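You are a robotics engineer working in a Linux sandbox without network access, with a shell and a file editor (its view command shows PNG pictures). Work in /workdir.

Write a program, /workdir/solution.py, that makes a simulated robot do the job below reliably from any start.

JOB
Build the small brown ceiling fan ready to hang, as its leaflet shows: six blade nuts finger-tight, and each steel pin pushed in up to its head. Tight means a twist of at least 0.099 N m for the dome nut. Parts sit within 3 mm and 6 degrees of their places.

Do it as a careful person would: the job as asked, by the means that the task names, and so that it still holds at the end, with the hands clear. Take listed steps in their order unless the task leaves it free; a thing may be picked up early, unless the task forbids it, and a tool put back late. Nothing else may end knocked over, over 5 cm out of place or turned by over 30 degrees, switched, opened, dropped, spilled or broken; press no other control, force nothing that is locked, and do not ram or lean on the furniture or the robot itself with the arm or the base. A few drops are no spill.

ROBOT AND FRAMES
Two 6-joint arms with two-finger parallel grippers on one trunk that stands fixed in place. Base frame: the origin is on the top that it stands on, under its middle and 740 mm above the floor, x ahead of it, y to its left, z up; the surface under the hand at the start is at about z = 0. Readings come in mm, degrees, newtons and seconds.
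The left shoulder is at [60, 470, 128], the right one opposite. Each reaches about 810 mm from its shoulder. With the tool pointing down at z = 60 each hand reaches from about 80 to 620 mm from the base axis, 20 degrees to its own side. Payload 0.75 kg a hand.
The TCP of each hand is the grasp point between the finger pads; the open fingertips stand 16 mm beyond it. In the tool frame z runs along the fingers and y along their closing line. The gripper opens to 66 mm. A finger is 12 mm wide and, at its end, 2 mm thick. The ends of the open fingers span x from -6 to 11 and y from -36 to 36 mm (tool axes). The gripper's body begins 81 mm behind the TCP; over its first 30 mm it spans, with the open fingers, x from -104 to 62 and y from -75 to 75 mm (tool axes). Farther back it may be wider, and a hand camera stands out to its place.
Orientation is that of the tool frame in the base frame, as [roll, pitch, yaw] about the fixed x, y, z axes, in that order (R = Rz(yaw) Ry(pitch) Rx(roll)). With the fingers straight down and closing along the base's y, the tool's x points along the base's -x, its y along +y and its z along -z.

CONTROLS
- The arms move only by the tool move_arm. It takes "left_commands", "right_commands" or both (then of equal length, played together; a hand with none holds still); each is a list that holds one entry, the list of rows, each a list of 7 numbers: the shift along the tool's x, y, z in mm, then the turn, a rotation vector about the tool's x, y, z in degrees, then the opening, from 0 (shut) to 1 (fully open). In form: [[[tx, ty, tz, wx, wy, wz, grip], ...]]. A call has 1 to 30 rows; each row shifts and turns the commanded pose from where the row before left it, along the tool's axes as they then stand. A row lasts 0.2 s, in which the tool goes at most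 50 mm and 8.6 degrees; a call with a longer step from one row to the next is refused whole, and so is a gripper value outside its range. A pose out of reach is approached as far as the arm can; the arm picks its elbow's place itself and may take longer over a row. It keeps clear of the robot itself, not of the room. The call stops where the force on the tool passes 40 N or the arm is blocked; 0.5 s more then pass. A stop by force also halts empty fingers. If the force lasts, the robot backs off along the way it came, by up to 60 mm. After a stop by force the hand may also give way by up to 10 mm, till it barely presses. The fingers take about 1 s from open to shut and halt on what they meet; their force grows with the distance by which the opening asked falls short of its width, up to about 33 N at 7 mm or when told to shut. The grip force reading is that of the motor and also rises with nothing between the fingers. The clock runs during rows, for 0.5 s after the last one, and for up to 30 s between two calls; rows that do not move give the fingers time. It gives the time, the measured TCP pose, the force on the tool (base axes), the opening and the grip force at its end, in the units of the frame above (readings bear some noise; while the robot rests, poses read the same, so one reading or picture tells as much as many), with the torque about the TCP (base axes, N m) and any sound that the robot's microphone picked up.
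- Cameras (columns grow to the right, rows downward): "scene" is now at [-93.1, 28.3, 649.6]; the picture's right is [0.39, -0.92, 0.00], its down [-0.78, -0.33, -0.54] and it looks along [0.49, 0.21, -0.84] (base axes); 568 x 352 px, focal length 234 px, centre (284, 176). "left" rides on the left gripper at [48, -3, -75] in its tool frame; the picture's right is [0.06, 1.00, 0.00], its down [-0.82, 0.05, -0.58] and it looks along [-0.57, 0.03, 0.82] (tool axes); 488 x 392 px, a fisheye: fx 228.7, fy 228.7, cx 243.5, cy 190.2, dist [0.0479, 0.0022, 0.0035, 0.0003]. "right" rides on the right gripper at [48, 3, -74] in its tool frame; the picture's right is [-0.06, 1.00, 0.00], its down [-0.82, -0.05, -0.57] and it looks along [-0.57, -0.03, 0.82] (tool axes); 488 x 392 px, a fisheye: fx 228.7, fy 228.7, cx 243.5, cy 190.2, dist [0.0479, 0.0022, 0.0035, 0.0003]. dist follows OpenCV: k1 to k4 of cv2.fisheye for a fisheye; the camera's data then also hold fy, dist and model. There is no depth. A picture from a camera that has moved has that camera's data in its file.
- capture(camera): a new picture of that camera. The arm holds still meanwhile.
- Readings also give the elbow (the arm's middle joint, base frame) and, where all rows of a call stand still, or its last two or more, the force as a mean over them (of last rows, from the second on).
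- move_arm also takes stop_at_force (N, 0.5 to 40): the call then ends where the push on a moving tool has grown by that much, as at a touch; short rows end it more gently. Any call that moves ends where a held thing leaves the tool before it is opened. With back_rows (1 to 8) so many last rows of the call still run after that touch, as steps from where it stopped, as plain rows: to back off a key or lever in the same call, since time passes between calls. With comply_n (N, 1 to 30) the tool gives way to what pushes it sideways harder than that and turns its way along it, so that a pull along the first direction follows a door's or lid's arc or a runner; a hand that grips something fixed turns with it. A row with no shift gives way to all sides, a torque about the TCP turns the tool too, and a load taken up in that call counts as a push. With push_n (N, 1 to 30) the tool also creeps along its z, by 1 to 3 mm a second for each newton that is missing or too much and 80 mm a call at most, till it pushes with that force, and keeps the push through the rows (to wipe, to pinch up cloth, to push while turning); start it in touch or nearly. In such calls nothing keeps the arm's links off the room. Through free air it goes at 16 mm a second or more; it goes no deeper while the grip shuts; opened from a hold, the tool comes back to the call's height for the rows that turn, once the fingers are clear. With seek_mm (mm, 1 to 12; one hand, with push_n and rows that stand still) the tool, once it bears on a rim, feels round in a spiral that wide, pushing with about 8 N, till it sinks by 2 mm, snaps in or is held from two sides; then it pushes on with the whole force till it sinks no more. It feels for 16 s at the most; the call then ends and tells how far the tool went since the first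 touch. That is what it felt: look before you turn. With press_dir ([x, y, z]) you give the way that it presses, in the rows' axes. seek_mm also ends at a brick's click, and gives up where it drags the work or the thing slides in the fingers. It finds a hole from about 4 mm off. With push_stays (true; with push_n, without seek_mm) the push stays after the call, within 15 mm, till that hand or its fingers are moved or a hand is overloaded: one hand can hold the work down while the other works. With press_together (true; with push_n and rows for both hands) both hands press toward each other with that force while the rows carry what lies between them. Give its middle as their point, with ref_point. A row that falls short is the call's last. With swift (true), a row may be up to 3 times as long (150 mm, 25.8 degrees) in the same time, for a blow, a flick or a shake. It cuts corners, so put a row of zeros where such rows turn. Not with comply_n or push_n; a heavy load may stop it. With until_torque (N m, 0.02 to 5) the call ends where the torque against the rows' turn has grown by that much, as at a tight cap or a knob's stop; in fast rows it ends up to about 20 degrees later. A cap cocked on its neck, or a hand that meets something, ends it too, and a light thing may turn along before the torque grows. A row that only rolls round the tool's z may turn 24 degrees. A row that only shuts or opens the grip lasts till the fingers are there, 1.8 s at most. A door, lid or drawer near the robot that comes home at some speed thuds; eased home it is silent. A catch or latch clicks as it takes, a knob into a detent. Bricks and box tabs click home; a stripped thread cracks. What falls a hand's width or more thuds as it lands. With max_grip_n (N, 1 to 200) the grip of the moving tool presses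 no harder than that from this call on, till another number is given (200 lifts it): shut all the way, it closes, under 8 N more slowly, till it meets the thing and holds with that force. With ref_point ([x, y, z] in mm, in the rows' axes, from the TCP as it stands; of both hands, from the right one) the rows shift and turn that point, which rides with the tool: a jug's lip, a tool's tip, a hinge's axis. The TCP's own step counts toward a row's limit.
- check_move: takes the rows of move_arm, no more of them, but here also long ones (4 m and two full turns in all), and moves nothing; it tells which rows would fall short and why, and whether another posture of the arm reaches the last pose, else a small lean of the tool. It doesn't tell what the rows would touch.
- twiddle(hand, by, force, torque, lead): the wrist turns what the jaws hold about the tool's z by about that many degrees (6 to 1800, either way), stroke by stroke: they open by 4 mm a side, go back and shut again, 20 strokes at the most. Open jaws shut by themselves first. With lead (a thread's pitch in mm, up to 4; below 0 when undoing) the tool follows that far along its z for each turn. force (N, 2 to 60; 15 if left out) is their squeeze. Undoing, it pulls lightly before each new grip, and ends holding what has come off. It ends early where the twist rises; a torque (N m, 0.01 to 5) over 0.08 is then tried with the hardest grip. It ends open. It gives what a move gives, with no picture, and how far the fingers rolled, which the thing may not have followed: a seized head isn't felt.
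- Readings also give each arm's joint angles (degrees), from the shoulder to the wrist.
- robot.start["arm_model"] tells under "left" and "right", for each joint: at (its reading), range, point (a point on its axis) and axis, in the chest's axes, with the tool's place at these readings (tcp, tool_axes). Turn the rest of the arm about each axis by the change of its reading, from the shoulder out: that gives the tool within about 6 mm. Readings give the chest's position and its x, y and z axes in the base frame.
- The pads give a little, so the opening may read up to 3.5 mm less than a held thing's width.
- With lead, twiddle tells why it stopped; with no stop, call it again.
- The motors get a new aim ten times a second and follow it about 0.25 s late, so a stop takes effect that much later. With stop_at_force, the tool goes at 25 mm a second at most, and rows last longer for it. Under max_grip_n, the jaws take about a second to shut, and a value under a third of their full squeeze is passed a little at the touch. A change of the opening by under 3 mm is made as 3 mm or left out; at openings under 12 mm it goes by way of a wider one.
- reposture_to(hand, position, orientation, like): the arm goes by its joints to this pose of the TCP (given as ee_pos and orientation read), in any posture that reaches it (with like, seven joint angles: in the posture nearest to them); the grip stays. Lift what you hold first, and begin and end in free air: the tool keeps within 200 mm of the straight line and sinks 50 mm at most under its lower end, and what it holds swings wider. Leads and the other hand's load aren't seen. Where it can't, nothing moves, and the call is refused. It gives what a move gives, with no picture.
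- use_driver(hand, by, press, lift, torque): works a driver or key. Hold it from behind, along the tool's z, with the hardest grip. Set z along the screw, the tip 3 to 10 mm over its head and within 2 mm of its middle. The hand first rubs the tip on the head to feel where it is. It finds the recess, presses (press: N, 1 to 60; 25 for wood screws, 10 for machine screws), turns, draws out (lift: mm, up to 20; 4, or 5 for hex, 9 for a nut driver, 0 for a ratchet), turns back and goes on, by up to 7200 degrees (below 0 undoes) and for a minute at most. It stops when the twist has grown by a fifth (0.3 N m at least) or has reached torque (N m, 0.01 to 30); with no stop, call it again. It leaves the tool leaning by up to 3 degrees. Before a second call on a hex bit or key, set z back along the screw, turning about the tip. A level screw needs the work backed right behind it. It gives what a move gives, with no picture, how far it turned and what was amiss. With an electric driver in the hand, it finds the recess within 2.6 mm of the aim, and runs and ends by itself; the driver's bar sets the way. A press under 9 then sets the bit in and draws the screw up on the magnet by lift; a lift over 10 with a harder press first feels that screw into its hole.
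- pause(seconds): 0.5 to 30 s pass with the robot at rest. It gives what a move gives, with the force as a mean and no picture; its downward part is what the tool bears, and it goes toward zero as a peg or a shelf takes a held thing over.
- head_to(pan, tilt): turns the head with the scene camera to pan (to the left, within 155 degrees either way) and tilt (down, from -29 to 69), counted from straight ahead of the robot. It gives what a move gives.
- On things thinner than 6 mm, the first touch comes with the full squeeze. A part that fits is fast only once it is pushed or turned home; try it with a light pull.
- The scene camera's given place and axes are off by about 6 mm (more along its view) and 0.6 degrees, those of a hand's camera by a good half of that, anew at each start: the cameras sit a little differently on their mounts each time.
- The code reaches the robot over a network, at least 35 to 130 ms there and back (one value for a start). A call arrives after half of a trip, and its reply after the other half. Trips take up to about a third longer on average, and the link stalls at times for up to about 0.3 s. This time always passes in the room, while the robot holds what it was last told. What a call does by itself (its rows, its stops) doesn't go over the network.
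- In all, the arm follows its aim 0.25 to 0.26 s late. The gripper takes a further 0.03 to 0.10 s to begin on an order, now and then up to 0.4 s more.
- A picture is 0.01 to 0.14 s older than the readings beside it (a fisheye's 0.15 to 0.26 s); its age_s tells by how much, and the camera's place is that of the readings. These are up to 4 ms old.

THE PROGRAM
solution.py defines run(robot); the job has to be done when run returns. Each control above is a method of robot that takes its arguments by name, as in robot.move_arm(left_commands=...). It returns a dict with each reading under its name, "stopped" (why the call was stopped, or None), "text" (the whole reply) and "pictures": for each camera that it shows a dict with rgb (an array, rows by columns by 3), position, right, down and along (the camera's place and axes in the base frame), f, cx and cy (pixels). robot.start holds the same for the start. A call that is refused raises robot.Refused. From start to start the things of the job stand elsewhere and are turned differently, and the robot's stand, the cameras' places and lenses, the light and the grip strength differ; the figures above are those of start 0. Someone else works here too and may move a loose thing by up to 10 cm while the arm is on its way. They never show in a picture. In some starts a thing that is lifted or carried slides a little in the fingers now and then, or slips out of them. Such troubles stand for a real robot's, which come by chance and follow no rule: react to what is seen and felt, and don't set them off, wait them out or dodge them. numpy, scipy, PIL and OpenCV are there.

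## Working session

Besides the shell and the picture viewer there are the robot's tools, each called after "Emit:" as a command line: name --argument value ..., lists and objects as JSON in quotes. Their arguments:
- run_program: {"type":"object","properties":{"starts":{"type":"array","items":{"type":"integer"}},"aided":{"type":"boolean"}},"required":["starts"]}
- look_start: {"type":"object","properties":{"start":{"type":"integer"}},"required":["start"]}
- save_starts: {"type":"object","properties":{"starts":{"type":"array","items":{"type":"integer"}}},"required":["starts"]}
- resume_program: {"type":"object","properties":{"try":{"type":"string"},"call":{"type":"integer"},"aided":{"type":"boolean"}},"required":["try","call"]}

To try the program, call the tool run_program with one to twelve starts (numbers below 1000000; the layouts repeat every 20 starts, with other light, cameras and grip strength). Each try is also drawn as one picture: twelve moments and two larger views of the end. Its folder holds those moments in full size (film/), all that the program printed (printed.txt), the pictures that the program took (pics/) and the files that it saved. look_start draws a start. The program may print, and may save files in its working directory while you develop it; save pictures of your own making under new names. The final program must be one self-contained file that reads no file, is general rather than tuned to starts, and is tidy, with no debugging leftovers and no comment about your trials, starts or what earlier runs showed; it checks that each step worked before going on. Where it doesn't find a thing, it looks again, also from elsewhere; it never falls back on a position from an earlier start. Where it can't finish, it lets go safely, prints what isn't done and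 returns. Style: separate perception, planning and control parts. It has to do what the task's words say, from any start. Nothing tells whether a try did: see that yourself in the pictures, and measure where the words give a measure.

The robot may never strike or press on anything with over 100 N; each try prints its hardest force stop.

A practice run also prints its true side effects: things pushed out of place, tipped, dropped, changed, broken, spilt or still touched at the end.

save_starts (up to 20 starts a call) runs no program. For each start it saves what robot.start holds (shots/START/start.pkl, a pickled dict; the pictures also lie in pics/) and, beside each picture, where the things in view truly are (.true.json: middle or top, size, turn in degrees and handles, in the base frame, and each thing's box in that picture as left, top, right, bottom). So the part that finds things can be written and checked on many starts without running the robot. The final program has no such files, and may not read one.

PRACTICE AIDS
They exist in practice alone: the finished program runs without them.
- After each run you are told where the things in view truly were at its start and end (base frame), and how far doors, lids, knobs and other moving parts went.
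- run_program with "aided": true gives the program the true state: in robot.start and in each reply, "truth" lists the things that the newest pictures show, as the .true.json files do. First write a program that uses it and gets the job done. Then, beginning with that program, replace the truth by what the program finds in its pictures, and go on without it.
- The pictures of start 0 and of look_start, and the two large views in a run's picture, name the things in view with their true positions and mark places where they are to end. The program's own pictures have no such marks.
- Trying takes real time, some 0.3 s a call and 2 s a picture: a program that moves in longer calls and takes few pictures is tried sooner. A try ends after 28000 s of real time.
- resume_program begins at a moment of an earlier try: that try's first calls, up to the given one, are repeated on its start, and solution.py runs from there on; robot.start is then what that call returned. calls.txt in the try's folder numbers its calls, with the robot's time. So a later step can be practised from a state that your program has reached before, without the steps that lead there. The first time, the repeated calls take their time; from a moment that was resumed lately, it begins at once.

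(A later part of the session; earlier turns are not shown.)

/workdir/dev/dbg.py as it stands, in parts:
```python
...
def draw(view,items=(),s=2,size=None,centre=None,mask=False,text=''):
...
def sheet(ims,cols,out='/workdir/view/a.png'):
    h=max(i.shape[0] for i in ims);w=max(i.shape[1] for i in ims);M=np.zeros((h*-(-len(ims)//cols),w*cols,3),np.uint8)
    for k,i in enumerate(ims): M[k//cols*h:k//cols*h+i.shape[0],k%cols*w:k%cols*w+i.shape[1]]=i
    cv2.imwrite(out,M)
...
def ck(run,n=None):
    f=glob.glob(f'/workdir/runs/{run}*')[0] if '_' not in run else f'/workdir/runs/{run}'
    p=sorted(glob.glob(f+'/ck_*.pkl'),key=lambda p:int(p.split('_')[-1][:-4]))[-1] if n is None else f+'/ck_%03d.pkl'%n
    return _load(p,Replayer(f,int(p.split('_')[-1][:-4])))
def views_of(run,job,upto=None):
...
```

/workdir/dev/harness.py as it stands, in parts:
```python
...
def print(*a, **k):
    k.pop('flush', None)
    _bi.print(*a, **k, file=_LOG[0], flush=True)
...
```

View /workdir/runs/035_start74/film.png

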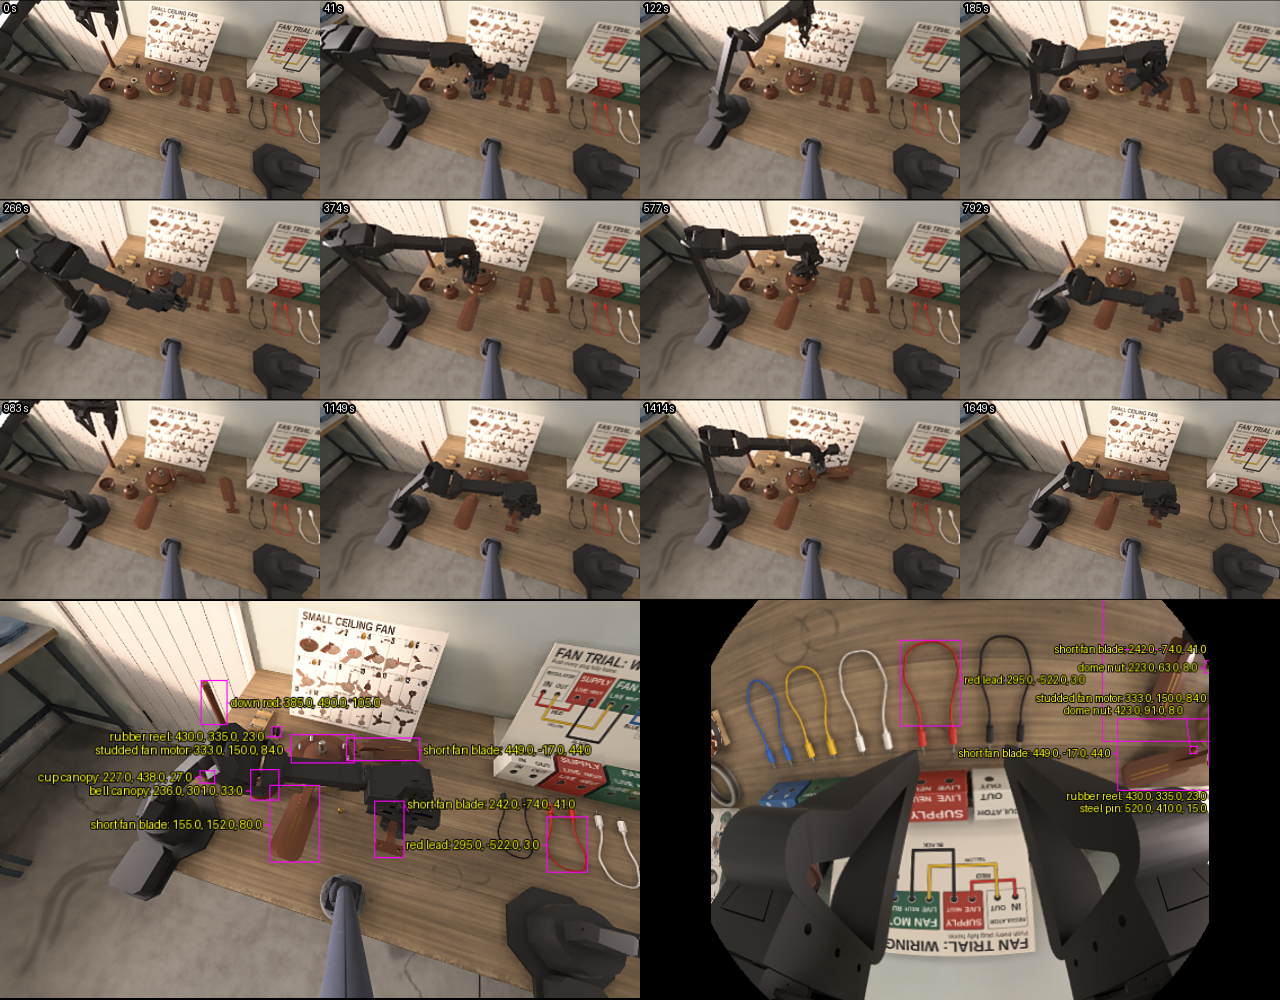

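```bash
cd /workdir; sed -n "324,375p" runs/035_start74/log.txt | cut -c1-200; cat dev/dbg.py; ls runs/035_start74/pics | head -400 | tr '\n' ' ' | cut -c1-3000
```

```text
   #488 see_loose s0.72 n664 c0.64  moved(tool axes) [-0.01 -0.49 -1.17 -0.24  0.08  0.58]
> take left blade(240,-89,9) lean9/h0  @489
   #491 see_loose s0.86 n663 c0.72  moved(tool axes) [-0.45 -1.11  0.4  -0.16 -0.05  0.13]
   settle 1 calls -> 0.13
   #498 see_held s0.85 n433 c0.59  moved(tool axes) [-0.07 -0.06  0.15  0.06 -0.11  0.15]
   @498 held tool [180.71 -89.2   62.46] width 21.2 gripF 32.7 F [0.2, 0.3, -3.7] Tq [-0.16, -0.01, -0.04] bias [ 0.    0.12 -0.78  0.    0.25  0.01]
     hold [-1.04 -0.04 -1.02  0.06 -0.06  0.15]
> insert left blade#3 motor(333,146,69)   @498
> align left blade#3 motor(333,146,69)   @498
   #501 see_held s0.84 n431 c0.11  moved(tool axes) [ 0.1   0.05  0.06  0.13  0.04 -0.03]
   #501 see_fan s0.60 n67 c0.50  moved(tool axes) [ 0.32  1.99  0.19 -0.19 -0.   -1.16]
   #501 see_fan+far s0.64 n65 c0.51  moved(tool axes) [ 0.61  4.29 -0.15 -0.39 -0.08 -2.48]
   settle 1 calls -> 0.43
> advance left  [0. 0. 1.] 10.50  @504
< advance 12.35
   @505  tool [392.39  43.07 103.54] width 21.2 gripF 33.1 F [-0.4, -1.1, 3.8] Tq [0.28, 0.28, -0.02] bias [-0.13  0.07 -0.41  0.17  0.14 -0.05]
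   #506 see_held s0.69 n432 c0.16  moved(tool axes) [ 0.18  0.12 -0.3   0.15  4.6  -0.24]
   #506 see_held+far s0.83 n395 c0.20  moved(tool axes) [ 0.41  0.17  0.4   0.36  5.69 -0.29]
> advance left  [0. 0. 1.] 30.00  @507
< advance 29.23
   @508  tool [391.92  43.64 115.23] width 21.2 gripF 32.9 F [0.9, -1.9, -3.6] Tq [-0.05, -0.11, 0.01] bias [-0.13  0.07 -0.41  0.17  0.14 -0.05]
> align left blade#3 motor(333,146,69)   @508
   #511 see_held s0.78 n395 c0.13  moved(tool axes) [ 0.07  0.01  0.14  0.03  0.35 -0.02]
   #511 see_held+far s0.78 n395 c0.13  moved(tool axes) [ 0.08  0.01  0.16  0.06  0.36 -0.03]
   #511 see_fan s0.80 n61 c0.82  moved(tool axes) [-0.39 -2.78  0.34  0.39  0.04  1.6 ]
   settle 0 calls -> 0.26
> advance left  [0. 0. 1.] 10.50  @513
< advance 14.03
   @514  tool [389.34  41.26 105.4 ] width 21.2 gripF 32.9 F [0.1, -0.9, 5.4] Tq [0.28, 0.3, 0.01] bias [-0.16  0.08 -0.6   0.11  0.09 -0.1 ]
   #515 see_held s0.82 n394 c0.17  moved(tool axes) [ 0.11 -0.01  0.05  0.01  2.92  0.01]
> advance left  [0. 0. 1.] 30.00  @516
< advance 29.67
   @517  tool [389.23  40.41 118.32] width 21.2 gripF 32.8 F [-0.3, -0.8, -4.6] Tq [-0.04, -0.09, 0.0] bias [-0.16  0.08 -0.6   0.11  0.09 -0.1 ]
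> align left blade#3 motor(333,146,69)   @517
   #520 see_held s0.79 n393 c0.12  moved(tool axes) [ 0.09  0.    0.21 -0.03  0.52  0.04]
   #520 see_held+far s0.79 n393 c0.12  moved(tool axes) [ 0.1  -0.01  0.23 -0.07  0.53  0.06]
   #520 see_fan s0.87 n58 c0.77  moved(tool axes) [ 0.29 -0.09 -0.04 -0.06 -0.03 -0.1 ]
   settle 1 calls -> 0.27
> advance left  [0. 0. 1.] 10.50  @523
< advance 12.85
   @524  tool [386.02  43.2  104.55] width 21.2 gripF 32.9 F [2.2, -1.2, 5.3] Tq [0.28, 0.3, -0.01] bias [-0.13 -0.08 -0.14  0.14  0.07 -0.13]
   #525 see_held s0.78 n398 c0.14  moved(tool axes) [ 0.2  -0.01  0.08 -0.    4.03 -0.02]
   #525 see_held+far s0.79 n396 c0.15  moved(tool axes) [ 0.2  -0.01  0.08 -0.02  4.06 -0.02]
> advance left  [0. 0. 1.] 30.00  @526
< advance 28.08
   @527  tool [385.3   44.03 115.96] width 21.2 gripF 33.1 F [1.5, -0.4, -5.0] Tq [-0.08, -0.07, 0.02] bias [-0.13 -0.08 -0.14  0.14  0.07 -0.13]
> align left blade#3 motor(333,146,69)   @527
   #530 see_held s0.77 n399 c0.16  moved(tool axes) [ 0.17  0.    0.42 -0.01  0.9   0.02]
   #530 see_held+far s0.77 n398 c0.16  moved(tool axes) [ 0.18 -0.    0.46 -0.04  0.92  0.04]
   #530 see_fan s0.85 n44 c0.74  moved(tool axes) [ 0.17 -0.25 -0.21  0.1  -0.06  0.15]
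   settle 1 calls -> 0.46
> advance left  [0. 0. 1.] 10.50  @533
import sys,pickle,time,glob,json,os;sys.path[:0]=['/workdir/dev']
exec(compile(''.join(open(f).read() for f in sorted(glob.glob('/workdir/src/*.py'))),'/workdir/dev/sol.py','exec'))
open('/workdir/dev/sol.py','w').write(''.join(open(f).read() for f in sorted(glob.glob('/workdir/src/*.py'))))
np.set_printoptions(precision=2,suppress=True,linewidth=200)
NOB=np.zeros((0,3,3))
def draw(view,items=(),s=2,size=None,centre=None,mask=False,text=''):
    H,W=view.rgb.shape[:2];g=-1 if view.dist is not None else 1
    m=view.size/2 if centre is None else view.project(np.array(centre,float));w,h=(W,H) if size is None else (size,size)
    A=np.array([[g*s,0,s*w/2-g*s*m[0]],[0,g*s,s*h/2-g*s*m[1]]],float);src=view.rgb[...,::-1].copy()
    if mask: src[cv2.morphologyEx(view.free,cv2.MORPH_GRADIENT,np.ones((2,2)))>0]=(255,0,255)
    im=cv2.warpAffine(src,A,(int(w*s),int(h*s)),flags=cv2.INTER_CUBIC)
    for it in items:
        o=Outline(view,it[0],it[1],it[3] if len(it)>3 else NOB,2000)
        for p in view.project(apply(it[1],o.local))@A[:,:2].T+A[:,2]: cv2.circle(im,tuple(p.round().astype(int)),0,it[2] if len(it)>2 else (0,255,0),-1)
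    cv2.putText(im,str(text),(3,14),0,.45,(0,255,255));return im
def sheet(ims,cols,out='/workdir/view/a.png'):
    h=max(i.shape[0] for i in ims);w=max(i.shape[1] for i in ims);M=np.zeros((h*-(-len(ims)//cols),w*cols,3),np.uint8)
    for k,i in enumerate(ims): M[k//cols*h:k//cols*h+i.shape[0],k%cols*w:k%cols*w+i.shape[1]]=i
    cv2.imwrite(out,M)
def start(s): return pickle.load(open(f'/workdir/shots/{s}/start.pkl','rb'))
def readpose(r,side): return pose(r[side+'_ee_pos'],Rotation.from_euler('xyz',r[side+'_orientation'],degrees=True).as_matrix())
exec(open('/workdir/dev/harness.py').read())
def ck(run,n=None):
    f=glob.glob(f'/workdir/runs/{run}*')[0] if '_' not in run else f'/workdir/runs/{run}'
    p=sorted(glob.glob(f+'/ck_*.pkl'),key=lambda p:int(p.split('_')[-1][:-4]))[-1] if n is None else f+'/ck_%03d.pkl'%n
    return _load(p,Replayer(f,int(p.split('_')[-1][:-4])))
def views_of(run,job,upto=None):
    R=Replayer(f'/workdir/runs/{run}'); out=[]
    last=dict(R.start)
    for n in R.log:
        if n!='start': last.update({k:v for k,v in R.log[n][2].items() if 'joint' in k or 'width' in k})
        if n!='start' and R.log[n][0]=='capture' and (upto is None or n<=upto):
            r=R.reply(n); side=R.log[n][1]['camera']
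            if side=='scene': continue
            arm=getattr(job,side); pic=r['pictures'][side]; q=arm.chain.solve(given_pose(pic)@inv(arm.calibration.given_mount),arm.chain.angles(last[side+'_joint angles']))
            v=arm.view_of(pic,q,last[side+'_gripper_width']); v.n=n; v.truth=r.get('truth'); v.tool=arm.calibration.tool(q); out.append(v)
    return out
def true_things(run):
    R=Replayer(f'/workdir/runs/{run}'); T={}
    for n in R.log:
        for t in (R.log[n] if n=='start' else R.log[n][2]).get('truth') or []: T[t['name']+str(t['centre'])]=t
    return list(T.values())
000_left.json 000_left.png 000_right.json 000_right.png 000_scene.json 000_scene.png 003_left.json 003_left.png 006_left.json 006_left.png 008_left.json 008_left.png 011_left.json 011_left.png 013_left.json 013_left.png 016_left.json 016_left.png 018_left.json 018_left.png 021_left.json 021_left.png 023_left.json 023_left.png 026_left.json 026_left.png 028_left.json 028_left.png 031_left.json 031_left.png 033_left.json 033_left.png 035_left.json 035_left.png 038_left.json 038_left.png 040_left.json 040_left.png 043_left.json 043_left.png 047_left.json 047_left.png 051_left.json 051_left.png 054_left.json 054_left.png 058_left.json 058_left.png 060_left.json 060_left.png 063_left.json 063_left.png 065_left.json 065_left.png 068_left.json 068_left.png 072_left.json 072_left.png 076_left.json 076_left.png 078_left.json 078_left.png 083_left.json 083_left.png 087_left.json 087_left.png 091_left.json 091_left.png 093_left.json 093_left.png 096_left.json 096_left.png 098_left.json 098_left.png 1004_left.json 1004_left.png 101_left.json 101_left.png 104_left.json 104_left.png 108_left.json 108_left.png 110_left.json 110_left.png 115_left.json 115_left.png 120_left.json 120_left.png 137_left.json 137_left.png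 142_left.json 142_left.png 146_left.json 146_left.png 148_left.json 148_left.png 150_left.json 150_left.png 153_left.json 153_left.png 164_left.json 164_left.png 169_left.json 169_left.png 178_left.json 178_left.png 180_left.json 180_left.png 184_left.json 184_left.png 188_left.json 188_left.png 196_left.json 196_left.png 203_left.json 203_left.png 209_left.json 209_left.png 211_left.json 211_left.png 214_left.json 214_left.png 227_left.json 227_left.png 238_left.json 238_left.png 243_left.json 243_left.png 265_left.json 265_left.png 273_left.json 273_left.png 278_left.json 278_left.png 284_left.json 284_left.png 287_left.json 287_left.png 296_left.json 296_left.png 303_left.json 303_left.png 308_left.json 308_left.png 316_left.json 316_left.png 322_left.json 322_left.png 328_left.json 328_left.png 330_left.json 330_left.png 333_left.json 333_left.png 343_left.json 343_left.png 355_left.json 355_left.png 362_left.json 362_left.png 387_left.json 387_left.png 400_left.json 400_left.png 404_right.json 404_right.png 406_right.json 406_right.png 408_right.json 408_right.png 410_right.json 410_right.png 413_right.json 413_right.png 415_right.json 415_right.png 417_right.json 417_right.png 424_right.json 424_right.png 426_right.json 426_right.png 433_right.json 433_right.png 437_left.json 437_left.png 445_left.json 445_left.png 448_left.json 448_left.png 452_left.json 452_left.png 457_left.json 457_left.png 461_left.json 461_left.png 465_left.json 465_left.png 471_left.json 471_left.png 474_left.json 474_left.png 479_left.json 479_left.png 481_left.json 481_left.png 485_left.json 485_left.png 490_left.json 490_left.png 495_left.json 495_left.png 499_left.json 499_left.png 502_right.json 502_right.png 506_left.json 506_left.png 509_left.json 509_left.png 51
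```

```bash
cd /workdir; export OPENBLAS_NUM_THREADS=1; cat dev/harness.py | head -230
```

```text
# ---------------- development harness (not part of the final program) ----------------
import pickle as _pk, time as _tm, os as _os, traceback as _tb
np.set_printoptions(precision=2, suppress=True, linewidth=200)
_G = globals()
import builtins as _bi
_LOG = [None]
def print(*a, **k):
    k.pop('flush', None)
    _bi.print(*a, **k, file=_LOG[0], flush=True)
JOINTS = [j for joint, nuts in BLADE_JOINTS for j in (joint, *nuts)] + HANGER_JOINTS
class _P(_pk.Pickler):
    def persistent_id(s, o):
        if isinstance(o, Kind): return ('g', [k for k, v in _G.items() if v is o][0])
        if isinstance(o, type) and _G.get(o.__name__) is o and o.__module__ == Kind.__module__: return ('g', o.__name__)
        if isinstance(o, (Recorder, Replayer)): return ('robot', 0)
        if isinstance(o, Joint): return ('joint', JOINTS.index(o))
    def reducer_override(s, o):
        if not isinstance(o, type) and type(o).__module__ == Kind.__module__ and _G.get(type(o).__name__) is type(o):
            d = dict(o.__dict__)
            return object.__new__, (type(o),), d
        return NotImplemented
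def _load(f, robot):
    class U(_pk.Unpickler):
        def persistent_load(s, p):
            if p[0] == 'lump': return [v for k, v in RESTS.items() if k.name == p[1]][0][p[2]][2][0]
            if p[0] == 'joint': return JOINTS[p[1]]
            return robot if p[0] == 'robot' else _G[p[1]]
    return U(open(f, 'rb')).load()
def _strip(r):
    r = dict(r)
    if r.get('pictures'): r['pictures'] = {c: {k: v for k, v in p.items() if k != 'rgb'} for c, p in r['pictures'].items()}
    return r
class Recorder:
    live = True
    def __init__(s, robot, n=0):
        s.r, s.start, s.Refused, s.n, s.log, s.wall = robot, robot.start, robot.Refused, n, {}, {}
        s.log['start'] = robot.start; s.truth = robot.start.get('truth'); s.t = 0
    def __getattr__(s, name):
        def call(**k):
            t = _tm.time()
            try: r = getattr(s.r, name)(**k)
            except s.Refused as e:
                print('REFUSED', name, e); raise
            s.n += 1; s.log[s.n] = (name, k, _strip(r)); s.wall[name] = s.wall.get(name, 0) + _tm.time() - t
            s.truth = r.get('truth', s.truth); s.t = r.get('t', s.t)
            extra = [l for l in r.get('text', '').split('\n') if not (l.startswith('stops so far') or l.startswith(('t:', 'left_', 'right_', 'chest', 'head pan', 'truth', 'left joints allow', 'right joints allow')))]
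            if extra and name != 'capture': print('   #%d %s:' % (s.n, name), ' | '.join(extra)[:600])
            return r
        return call
    def save(s): _pk.dump(s.log, open('log.pkl', 'wb'))
class Replayer:
    live = False
    class Refused(Exception): pass
    def __init__(s, folder, n=0):
        s.f, s.n, s.log = folder, n, _pk.load(open(folder + '/log.pkl', 'rb')); s.start = s.log['start']; s.truth = None; s.t = 0; s.wall = {}
    def reply(s, n):
        r = dict(s.log[n][2])
        if r.get('pictures'):
            import glob
            caps = [k for k in s.log if k != 'start' and s.log[k][2].get('pictures')]
            files = [f for f in sorted(glob.glob(s.f + '/pics/*.png'), key=lambda f: int(f.split('/')[-1].split('_')[0])) if '/000_' not in f]
            f = files[len(files) - len(caps) + caps.index(n)]
            r['pictures'] = {c: {**p, 'rgb': cv2.imread(f)[..., ::-1].copy()} for c, p in r['pictures'].items()}
        return r
    def __getattr__(s, name):
        def call(**k):
            if s.n + 1 not in s.log or s.log[s.n + 1][0] != name: raise EOFError('replay diverges at %d: %s' % (s.n + 1, name))
            s.n += 1; r = s.reply(s.n); s.truth = r.get('truth', s.truth); s.t = r.get('t', s.t)
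            return r
        return call
    def save(s): pass
def checkpoint(job, name):
    R = job.robot
    print('== %s  call %d  t %.0f  cpu %.0f  wall' % (name, R.n, R.t, _tm.process_time()), {k: round(v) for k, v in R.wall.items()}, flush=True)
    if R.live: _P(open('ck_%03d.pkl' % R.n, 'wb')).dump(job); R.save()
    _sheets(R)
_fit0, _SHOTS, _ROBOT, TRACE = fit, [], [None], [True]
def fit(mesh, guesses, views, blockers=None, keep=2):
    import sys
    r = _fit0(mesh, guesses, views, blockers, keep)
    who = sys._getframe(1).f_code.co_name
    if who == 'fit_near_or_far': who = sys._getframe(2).f_code.co_name + ('+far' if keep == 3 else '')
    if TRACE[0] and len(views) == 1 and hasattr(views[0], 'shot') and who not in ('detect', 'sight_landmark'):
        v, n = views[0], _ROBOT[0].n if _ROBOT[0] else 0
        g = guesses[0][0]; tool = v.T @ inv(_MOUNT[0]); p = tool @ shift(0, 0, 12)
        d = difference(p, r.T @ inv(g) @ p)
        text = '%s s%.2f n%d c%.2f' % (who, r.support, r.count, r.contrast)
        print('   #%d %s  moved(tool axes) %s' % (n, text, d))
        if not _SHOTS or _SHOTS[-1][0] is not v.rgb: _SHOTS.append([v.rgb, n, [], []])
        o = Outline(v, mesh, r.T, np.zeros((0, 3, 3)) if blockers is None else blockers, 1500)
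        _SHOTS[-1][2].append(v.project(apply(r.T, o.local))); _SHOTS[-1][3].append(text)
    return r
_MOUNT = [pose((48, -3, -75), Rotation.from_matrix(np.array([[0.06, 1, 0], [-0.82, 0.05, -0.58], [-0.57, 0.03, 0.82]]).T).as_matrix())]
def _sheets(R, out='.'):
    while _SHOTS:
        part = _SHOTS[:12]; del _SHOTS[:12]; M = np.zeros((520 * -(-len(part) // 4), 2000, 3), np.uint8)
        for k, (rgb, n, pts, texts) in enumerate(part):
            s = 1.9; A = np.array([[-s, 0, 250 + s * 243], [0, -s, 260 + s * 125]])
            im = cv2.warpAffine(rgb[..., ::-1].copy(), A, (500, 520), flags=cv2.INTER_CUBIC)
            for j, (P, t) in enumerate(zip(pts, texts)):
                col = [(0, 255, 0), (255, 255, 0), (255, 0, 255), (0, 0, 255)][j % 4]
                for p in P @ A[:, :2].T + A[:, 2]: cv2.circle(im, tuple(p.round().astype(int)), 0, col, -1)
                cv2.putText(im, '#%d %s' % (n, t), (3, 14 + 15 * j), 0, .45, col)
            M[k // 4 * 520:k // 4 * 520 + 520, k % 4 * 500:k % 4 * 500 + 500] = im
        cv2.imwrite('%s/dbg_%03d.jpg' % (out, part[0][1]), M, [1, 92])
def truth(job, name=None, low=-99):
    T = job.robot.truth or []
    for t in T:
        if (name is None or name in t['name']) and (t['centre'][2] > low): print('     truth', t['name'], t['centre'], 'yaw', t['yaw'], 'tilt', t['tilt'])
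def state(arm, text=''):
    r = arm.reply; s = arm.side
    print('   @%d %s tool %s width %.1f gripF %.1f F %s Tq %s bias %s' % (_ROBOT[0].n, text, arm.tool[:3, 3], arm.width, r[s + '_grip_force'], r[s + '_wrist_force'], r[s + '_torque'], arm.bias))
_settle0 = Arm.settle
def _settle(self, *a, **k):
    n = _ROBOT[0].n if _ROBOT[0] else 0; r = _settle0(self, *a, **k)
    if _ROBOT[0]: print('   settle %d calls -> %.2f' % (_ROBOT[0].n - n, r))
    return r
Arm.settle = _settle
_follow0, _FOL = Arm.follow, []
def _follow(self, path, rest=1, touching=False, **k):
    q0 = self.q.copy(); r = _follow0(self, path, rest, touching, **k)
    if self.robot.live:
        h = self.hold; _FOL.append((self.side, _ROBOT[0].n, q0, np.array(path)[-1], self.q.copy(), self.aim.copy(), self.bias.copy(), touching, self.sure, h and h.thing.kind.name))
    return r
Arm.follow = _follow
RESUME, LIMIT = None, 900
_rock0 = Assembly.see_rocking
def _rock(self, view, bore, *a):
    r = _rock0(self, view, bore, *a); print('   rocking', difference(bore, r)); truth(self, 'shackle' if bore[2, 3] > 200 else 'rod', 60); return r
Assembly.see_rocking = _rock
def _upgrade(job):
    for t in job.room.things: t.confirmed = getattr(t, 'confirmed', False)
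    for arm in (job.left, job.right):
        if not hasattr(arm, 'bias'): arm.carry(arm.hold); arm.sure = False
class Overtime(BaseException): pass
def _watchdog(seconds):
    import threading, ctypes, signal
    main = threading.get_ident()
    def bark():
        _tm.sleep(seconds); ctypes.pythonapi.PyThreadState_SetAsyncExc(ctypes.c_ulong(main), ctypes.py_object(Overtime)); _tm.sleep(90); _os._exit(3)
    threading.Thread(target=bark, daemon=True).start()
def run(robot):
    _watchdog(LIMIT)
    R = _ROBOT[0] = Recorder(robot, RESUME[1] if RESUME else 0); _LOG[0] = open('log.txt', 'w')
    try:
        job = None
        if RESUME: job = _load('/workdir/runs/%s/ck_%03d.pkl' % RESUME, R); job.__class__ = Assembly; _upgrade(job)
        experiment(R, job)
    except (Exception, Overtime): print(_tb.format_exc()); _bi.print(_tb.format_exc()[-300:])
    finally: _sheets(R); R.save(); _pk.dump(_FOL, open('follow.pkl', 'wb')); print('maxrss', __import__('resource').getrusage(0).ru_maxrss // 1024, 'calls', R.n, 't', R.t, 'cpu', round(_tm.process_time()), {k: round(v) for k, v in R.wall.items()})
_detect0 = detect
def detect(kind, *a, **k):
    r = _detect0(kind, *a, **k)
    if _LOG[0]: print('detect', kind.name, ' '.join('(%d,%d)m%.2f' % (*apply(f.T, kind.middle)[:2], f.merit) for f in r))
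    return r

def _name(a):
    if isinstance(a, Joint): return '%s#%d' % (a.kind.name, JOINTS.index(a))
    if isinstance(a, Thing): return '%s(%d,%d,%d)' % (a.kind.name, *a.middle)
    if isinstance(a, Kind): return a.name
    if isinstance(a, Arm): return a.side
    if isinstance(a, Stance): return 'lean%d/h%d' % (angle_between(a.tool[:3, 2], -EZ), heading(-a.tool[:3, 0]))
    if isinstance(a, (bool, np.bool_)): return str(a)
    if isinstance(a, (int, float)): return '%.2f' % a
    if isinstance(a, np.ndarray) and a.ndim == 1: return str(a)
    if isinstance(a, tuple): return ' '.join(map(_name, a))
    return ''
def _trace(cls, name, after=None):
    f0 = getattr(cls, name)
    def f(self, *a, **k):
        if not _LOG[0]: return f0(self, *a, **k)
        print('> %s %s  @%d' % (name, _name(a), _ROBOT[0].n))
        r = f0(self, *a, **k)
        if _name(r): print('< %s %s' % (name, _name(r)))
        if after: after(self, *a)
        return r
    setattr(cls, name, f)
def _after_mount(job, joint):
    truth(job, joint.kind.name.split()[-1], 60); checkpoint(job, 'done ' + _name(joint))
def _after_take(job, arm, thing, stance):
    state(arm, 'held'); print('     hold', difference(PADS, arm.hold.T @ stance.grasp.T @ PADS)); truth(job, thing.kind.name.split()[-1], thing.middle[2] - 15)
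for _n in 'put align insert insert_pin feed_pin line_up_holes set_right pinch press_home set_nut reseat inspect measure park search start_nut sight_nut run_down tighten turn_in confirm check_pins true_heading check_blade withdraw find_holes call_right_arm'.split(): _trace(Assembly, _n)
_trace(Assembly, 'advance', lambda job, arm, *a: state(arm))
_trace(Assembly, 'take', _after_take); _trace(Assembly, 'mount', _after_mount); _trace(Assembly, 'screw_on', _after_mount)
```

```bash
cd /workdir; export OPENBLAS_NUM_THREADS=1; cat > /tmp/a.py <<'E'
exec(open('/workdir/dev/dbg.py').read())
job=ck('035_start74',354)
vs=views_of('035_start74',job,upto=420)
vs=[v for v in vs if v.n>=388]
_bi.print([v.n for v in vs])
sheet([draw(v,[],s=1,text=v.n) for v in vs],3)
E
python /tmp/a.py
```

```text
[388, 391, 399, 402, 406, 411, 415, 418]
```

View /workdir/view/a.png

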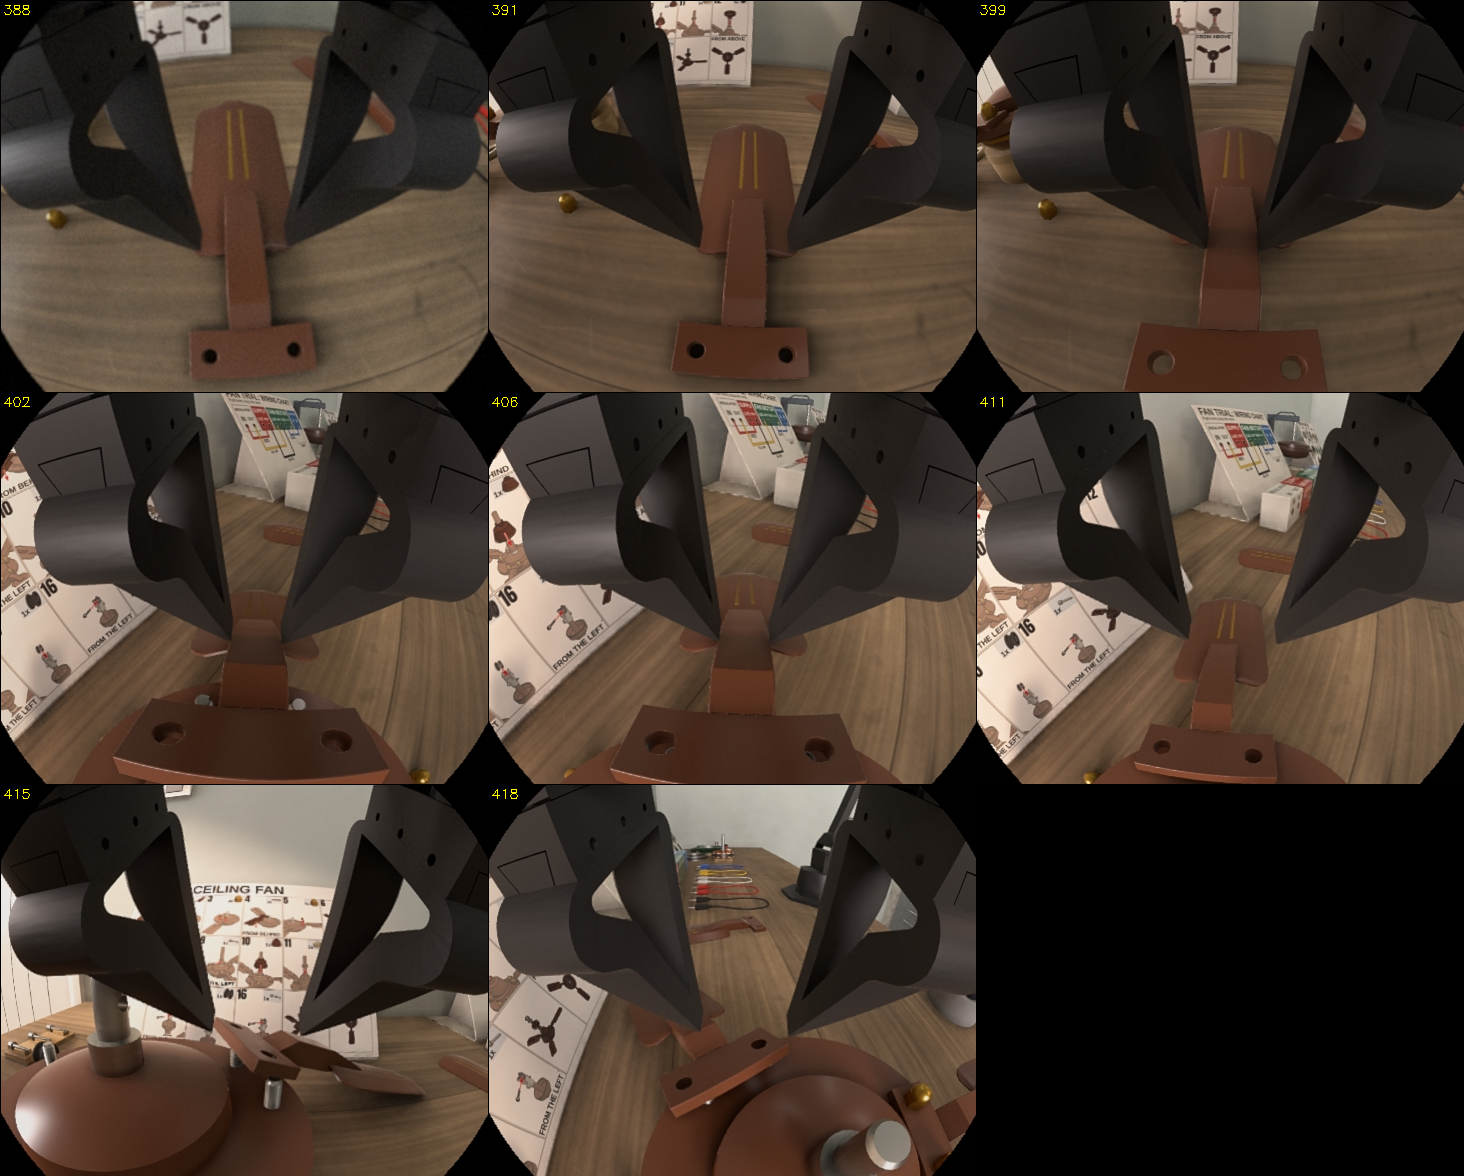

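View /workdir/runs/035_start74/dbg_356.jpg

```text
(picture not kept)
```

```bash
cd /workdir; grep -n "bell" runs/035_start75/log.txt | cut -c1-160 | head -60; grep -E "^trouble|^> (search|park|line_up|reseat)|^maxrss" runs/035_start75/log.txt; ls runs/035_start75
```

```text
5:detect bell canopy (159,223)m1.31
13:> park bell canopy(159,223,33)  @48
14:> take left bell canopy(159,223,33) lean24/h59  @48
812:> mount bell canopy#11  @1050
813:> take left bell canopy(169,332,32) lean47/h-15  @1050
819:> insert left bell canopy#11 rod(333,151,204)   @1061
820:> align left bell canopy#11 rod(333,151,204)   @1061
824:> search bell canopy [211.9  282.88 192.15]  @1066
825:detect bell canopy 
826:detect bell canopy 
827:detect bell canopy 
828:detect bell canopy 
829:detect bell canopy 
830:detect bell canopy 
831:detect bell canopy 
832:detect bell canopy 
833:detect bell canopy (257,211)m0.87
834:> confirm bell canopy    @1095
835:detect bell canopy 
836:detect bell canopy 
837:detect bell canopy 
838:detect bell canopy 
840:detect bell canopy 
841:> mount bell canopy#11  @1123
842:> search bell canopy  @1123
843:detect bell canopy 
844:detect bell canopy 
845:detect bell canopy 
846:detect bell canopy 
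847:detect bell canopy 
848:detect bell canopy 
849:detect bell canopy (200,199)m1.07
850:> confirm bell canopy    @1142
851:detect bell canopy 
852:detect bell canopy 
853:detect bell canopy 
854:detect bell canopy 
856:detect bell canopy 
857:trouble: no bell canopy is to be found
859:> mount bell canopy#11  @1160
860:> search bell canopy  @1161
861:detect bell canopy 
862:detect bell canopy 
863:detect bell canopy 
864:detect bell canopy 
865:detect bell canopy 
866:detect bell canopy 
867:detect bell canopy 
868:detect bell canopy (188,188)m0.86
869:> confirm bell canopy    @1190
870:detect bell canopy 
871:detect bell canopy 
872:detect bell canopy 
874:detect bell canopy 
875:trouble: no bell canopy is to be found
877:> mount bell canopy#11  @1206
878:> search bell canopy  @1207
879:detect bell canopy 
880:detect bell canopy 
881:detect bell canopy 
> park bell canopy(159,223,33)  @48
> park nut(408,97,7)  @66
trouble: the left arm was stopped: stopped in row 7 (left hand): the held thing left the tool; the commanded pose is now the measured one
> search blade [344.62  -2.19  41.47]  @116
trouble: the blade has slid in the fingers
> park blade(380,-110,8)  @418
trouble: the blade is not where it was
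> search blade [ 380.88 -110.97    8.25]  @423
> park reel(427,335,23)  @648
> park shackle(439,282,30)  @667
> park blade(401,-218,8)  @687
> park nut(425,175,7)  @740
> park nut(441,136,7)  @835
trouble: the left arm was stopped: stopped in row 7 (left hand): the held thing left the tool; the commanded pose is now the measured one
> search bell canopy [211.9  282.88 192.15]  @1066
> search bell canopy  @1123
trouble: no bell canopy is to be found
> search bell canopy  @1161
trouble: no bell canopy is to be found
> search bell canopy  @1207
trouble: no bell canopy is to be found
> search bell canopy  @1251
trouble: no bell canopy is to be found
> search bell canopy  @1293
trouble: no bell canopy is to be found
> search bell canopy  @1326
trouble: no bell canopy is to be found
> search bell canopy  @1363
trouble: no bell canopy is to be found
> search bell canopy  @1404
trouble: no bell canopy is to be found
maxrss 320 calls 1444 t 2791.6 cpu 211 {'reposture_to': 16, 'move_arm': 2534, 'capture': 420}
calls.txt
ck_048.pkl
ck_1050.pkl
ck_247.pkl
ck_319.pkl
ck_396.pkl
ck_416.pkl
ck_469.pkl
ck_543.pkl
ck_630.pkl
ck_646.pkl
ck_740.pkl
ck_835.pkl
ck_926.pkl
ck_946.pkl
ck_987.pkl
dbg_050.jpg
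dbg_1054.jpg
dbg_144.jpg
dbg_214.jpg
dbg_251.jpg
dbg_323.jpg
dbg_401.jpg
dbg_418.jpg
dbg_472.jpg
dbg_547.jpg
dbg_635.jpg
dbg_648.jpg
dbg_709.jpg
dbg_744.jpg
dbg_811.jpg
dbg_840.jpg
dbg_909.jpg
dbg_931.jpg
dbg_949.jpg
dbg_990.jpg
film
film.png
follow.pkl
log.pkl
log.txt
pics
printed.txt
solution.py
```

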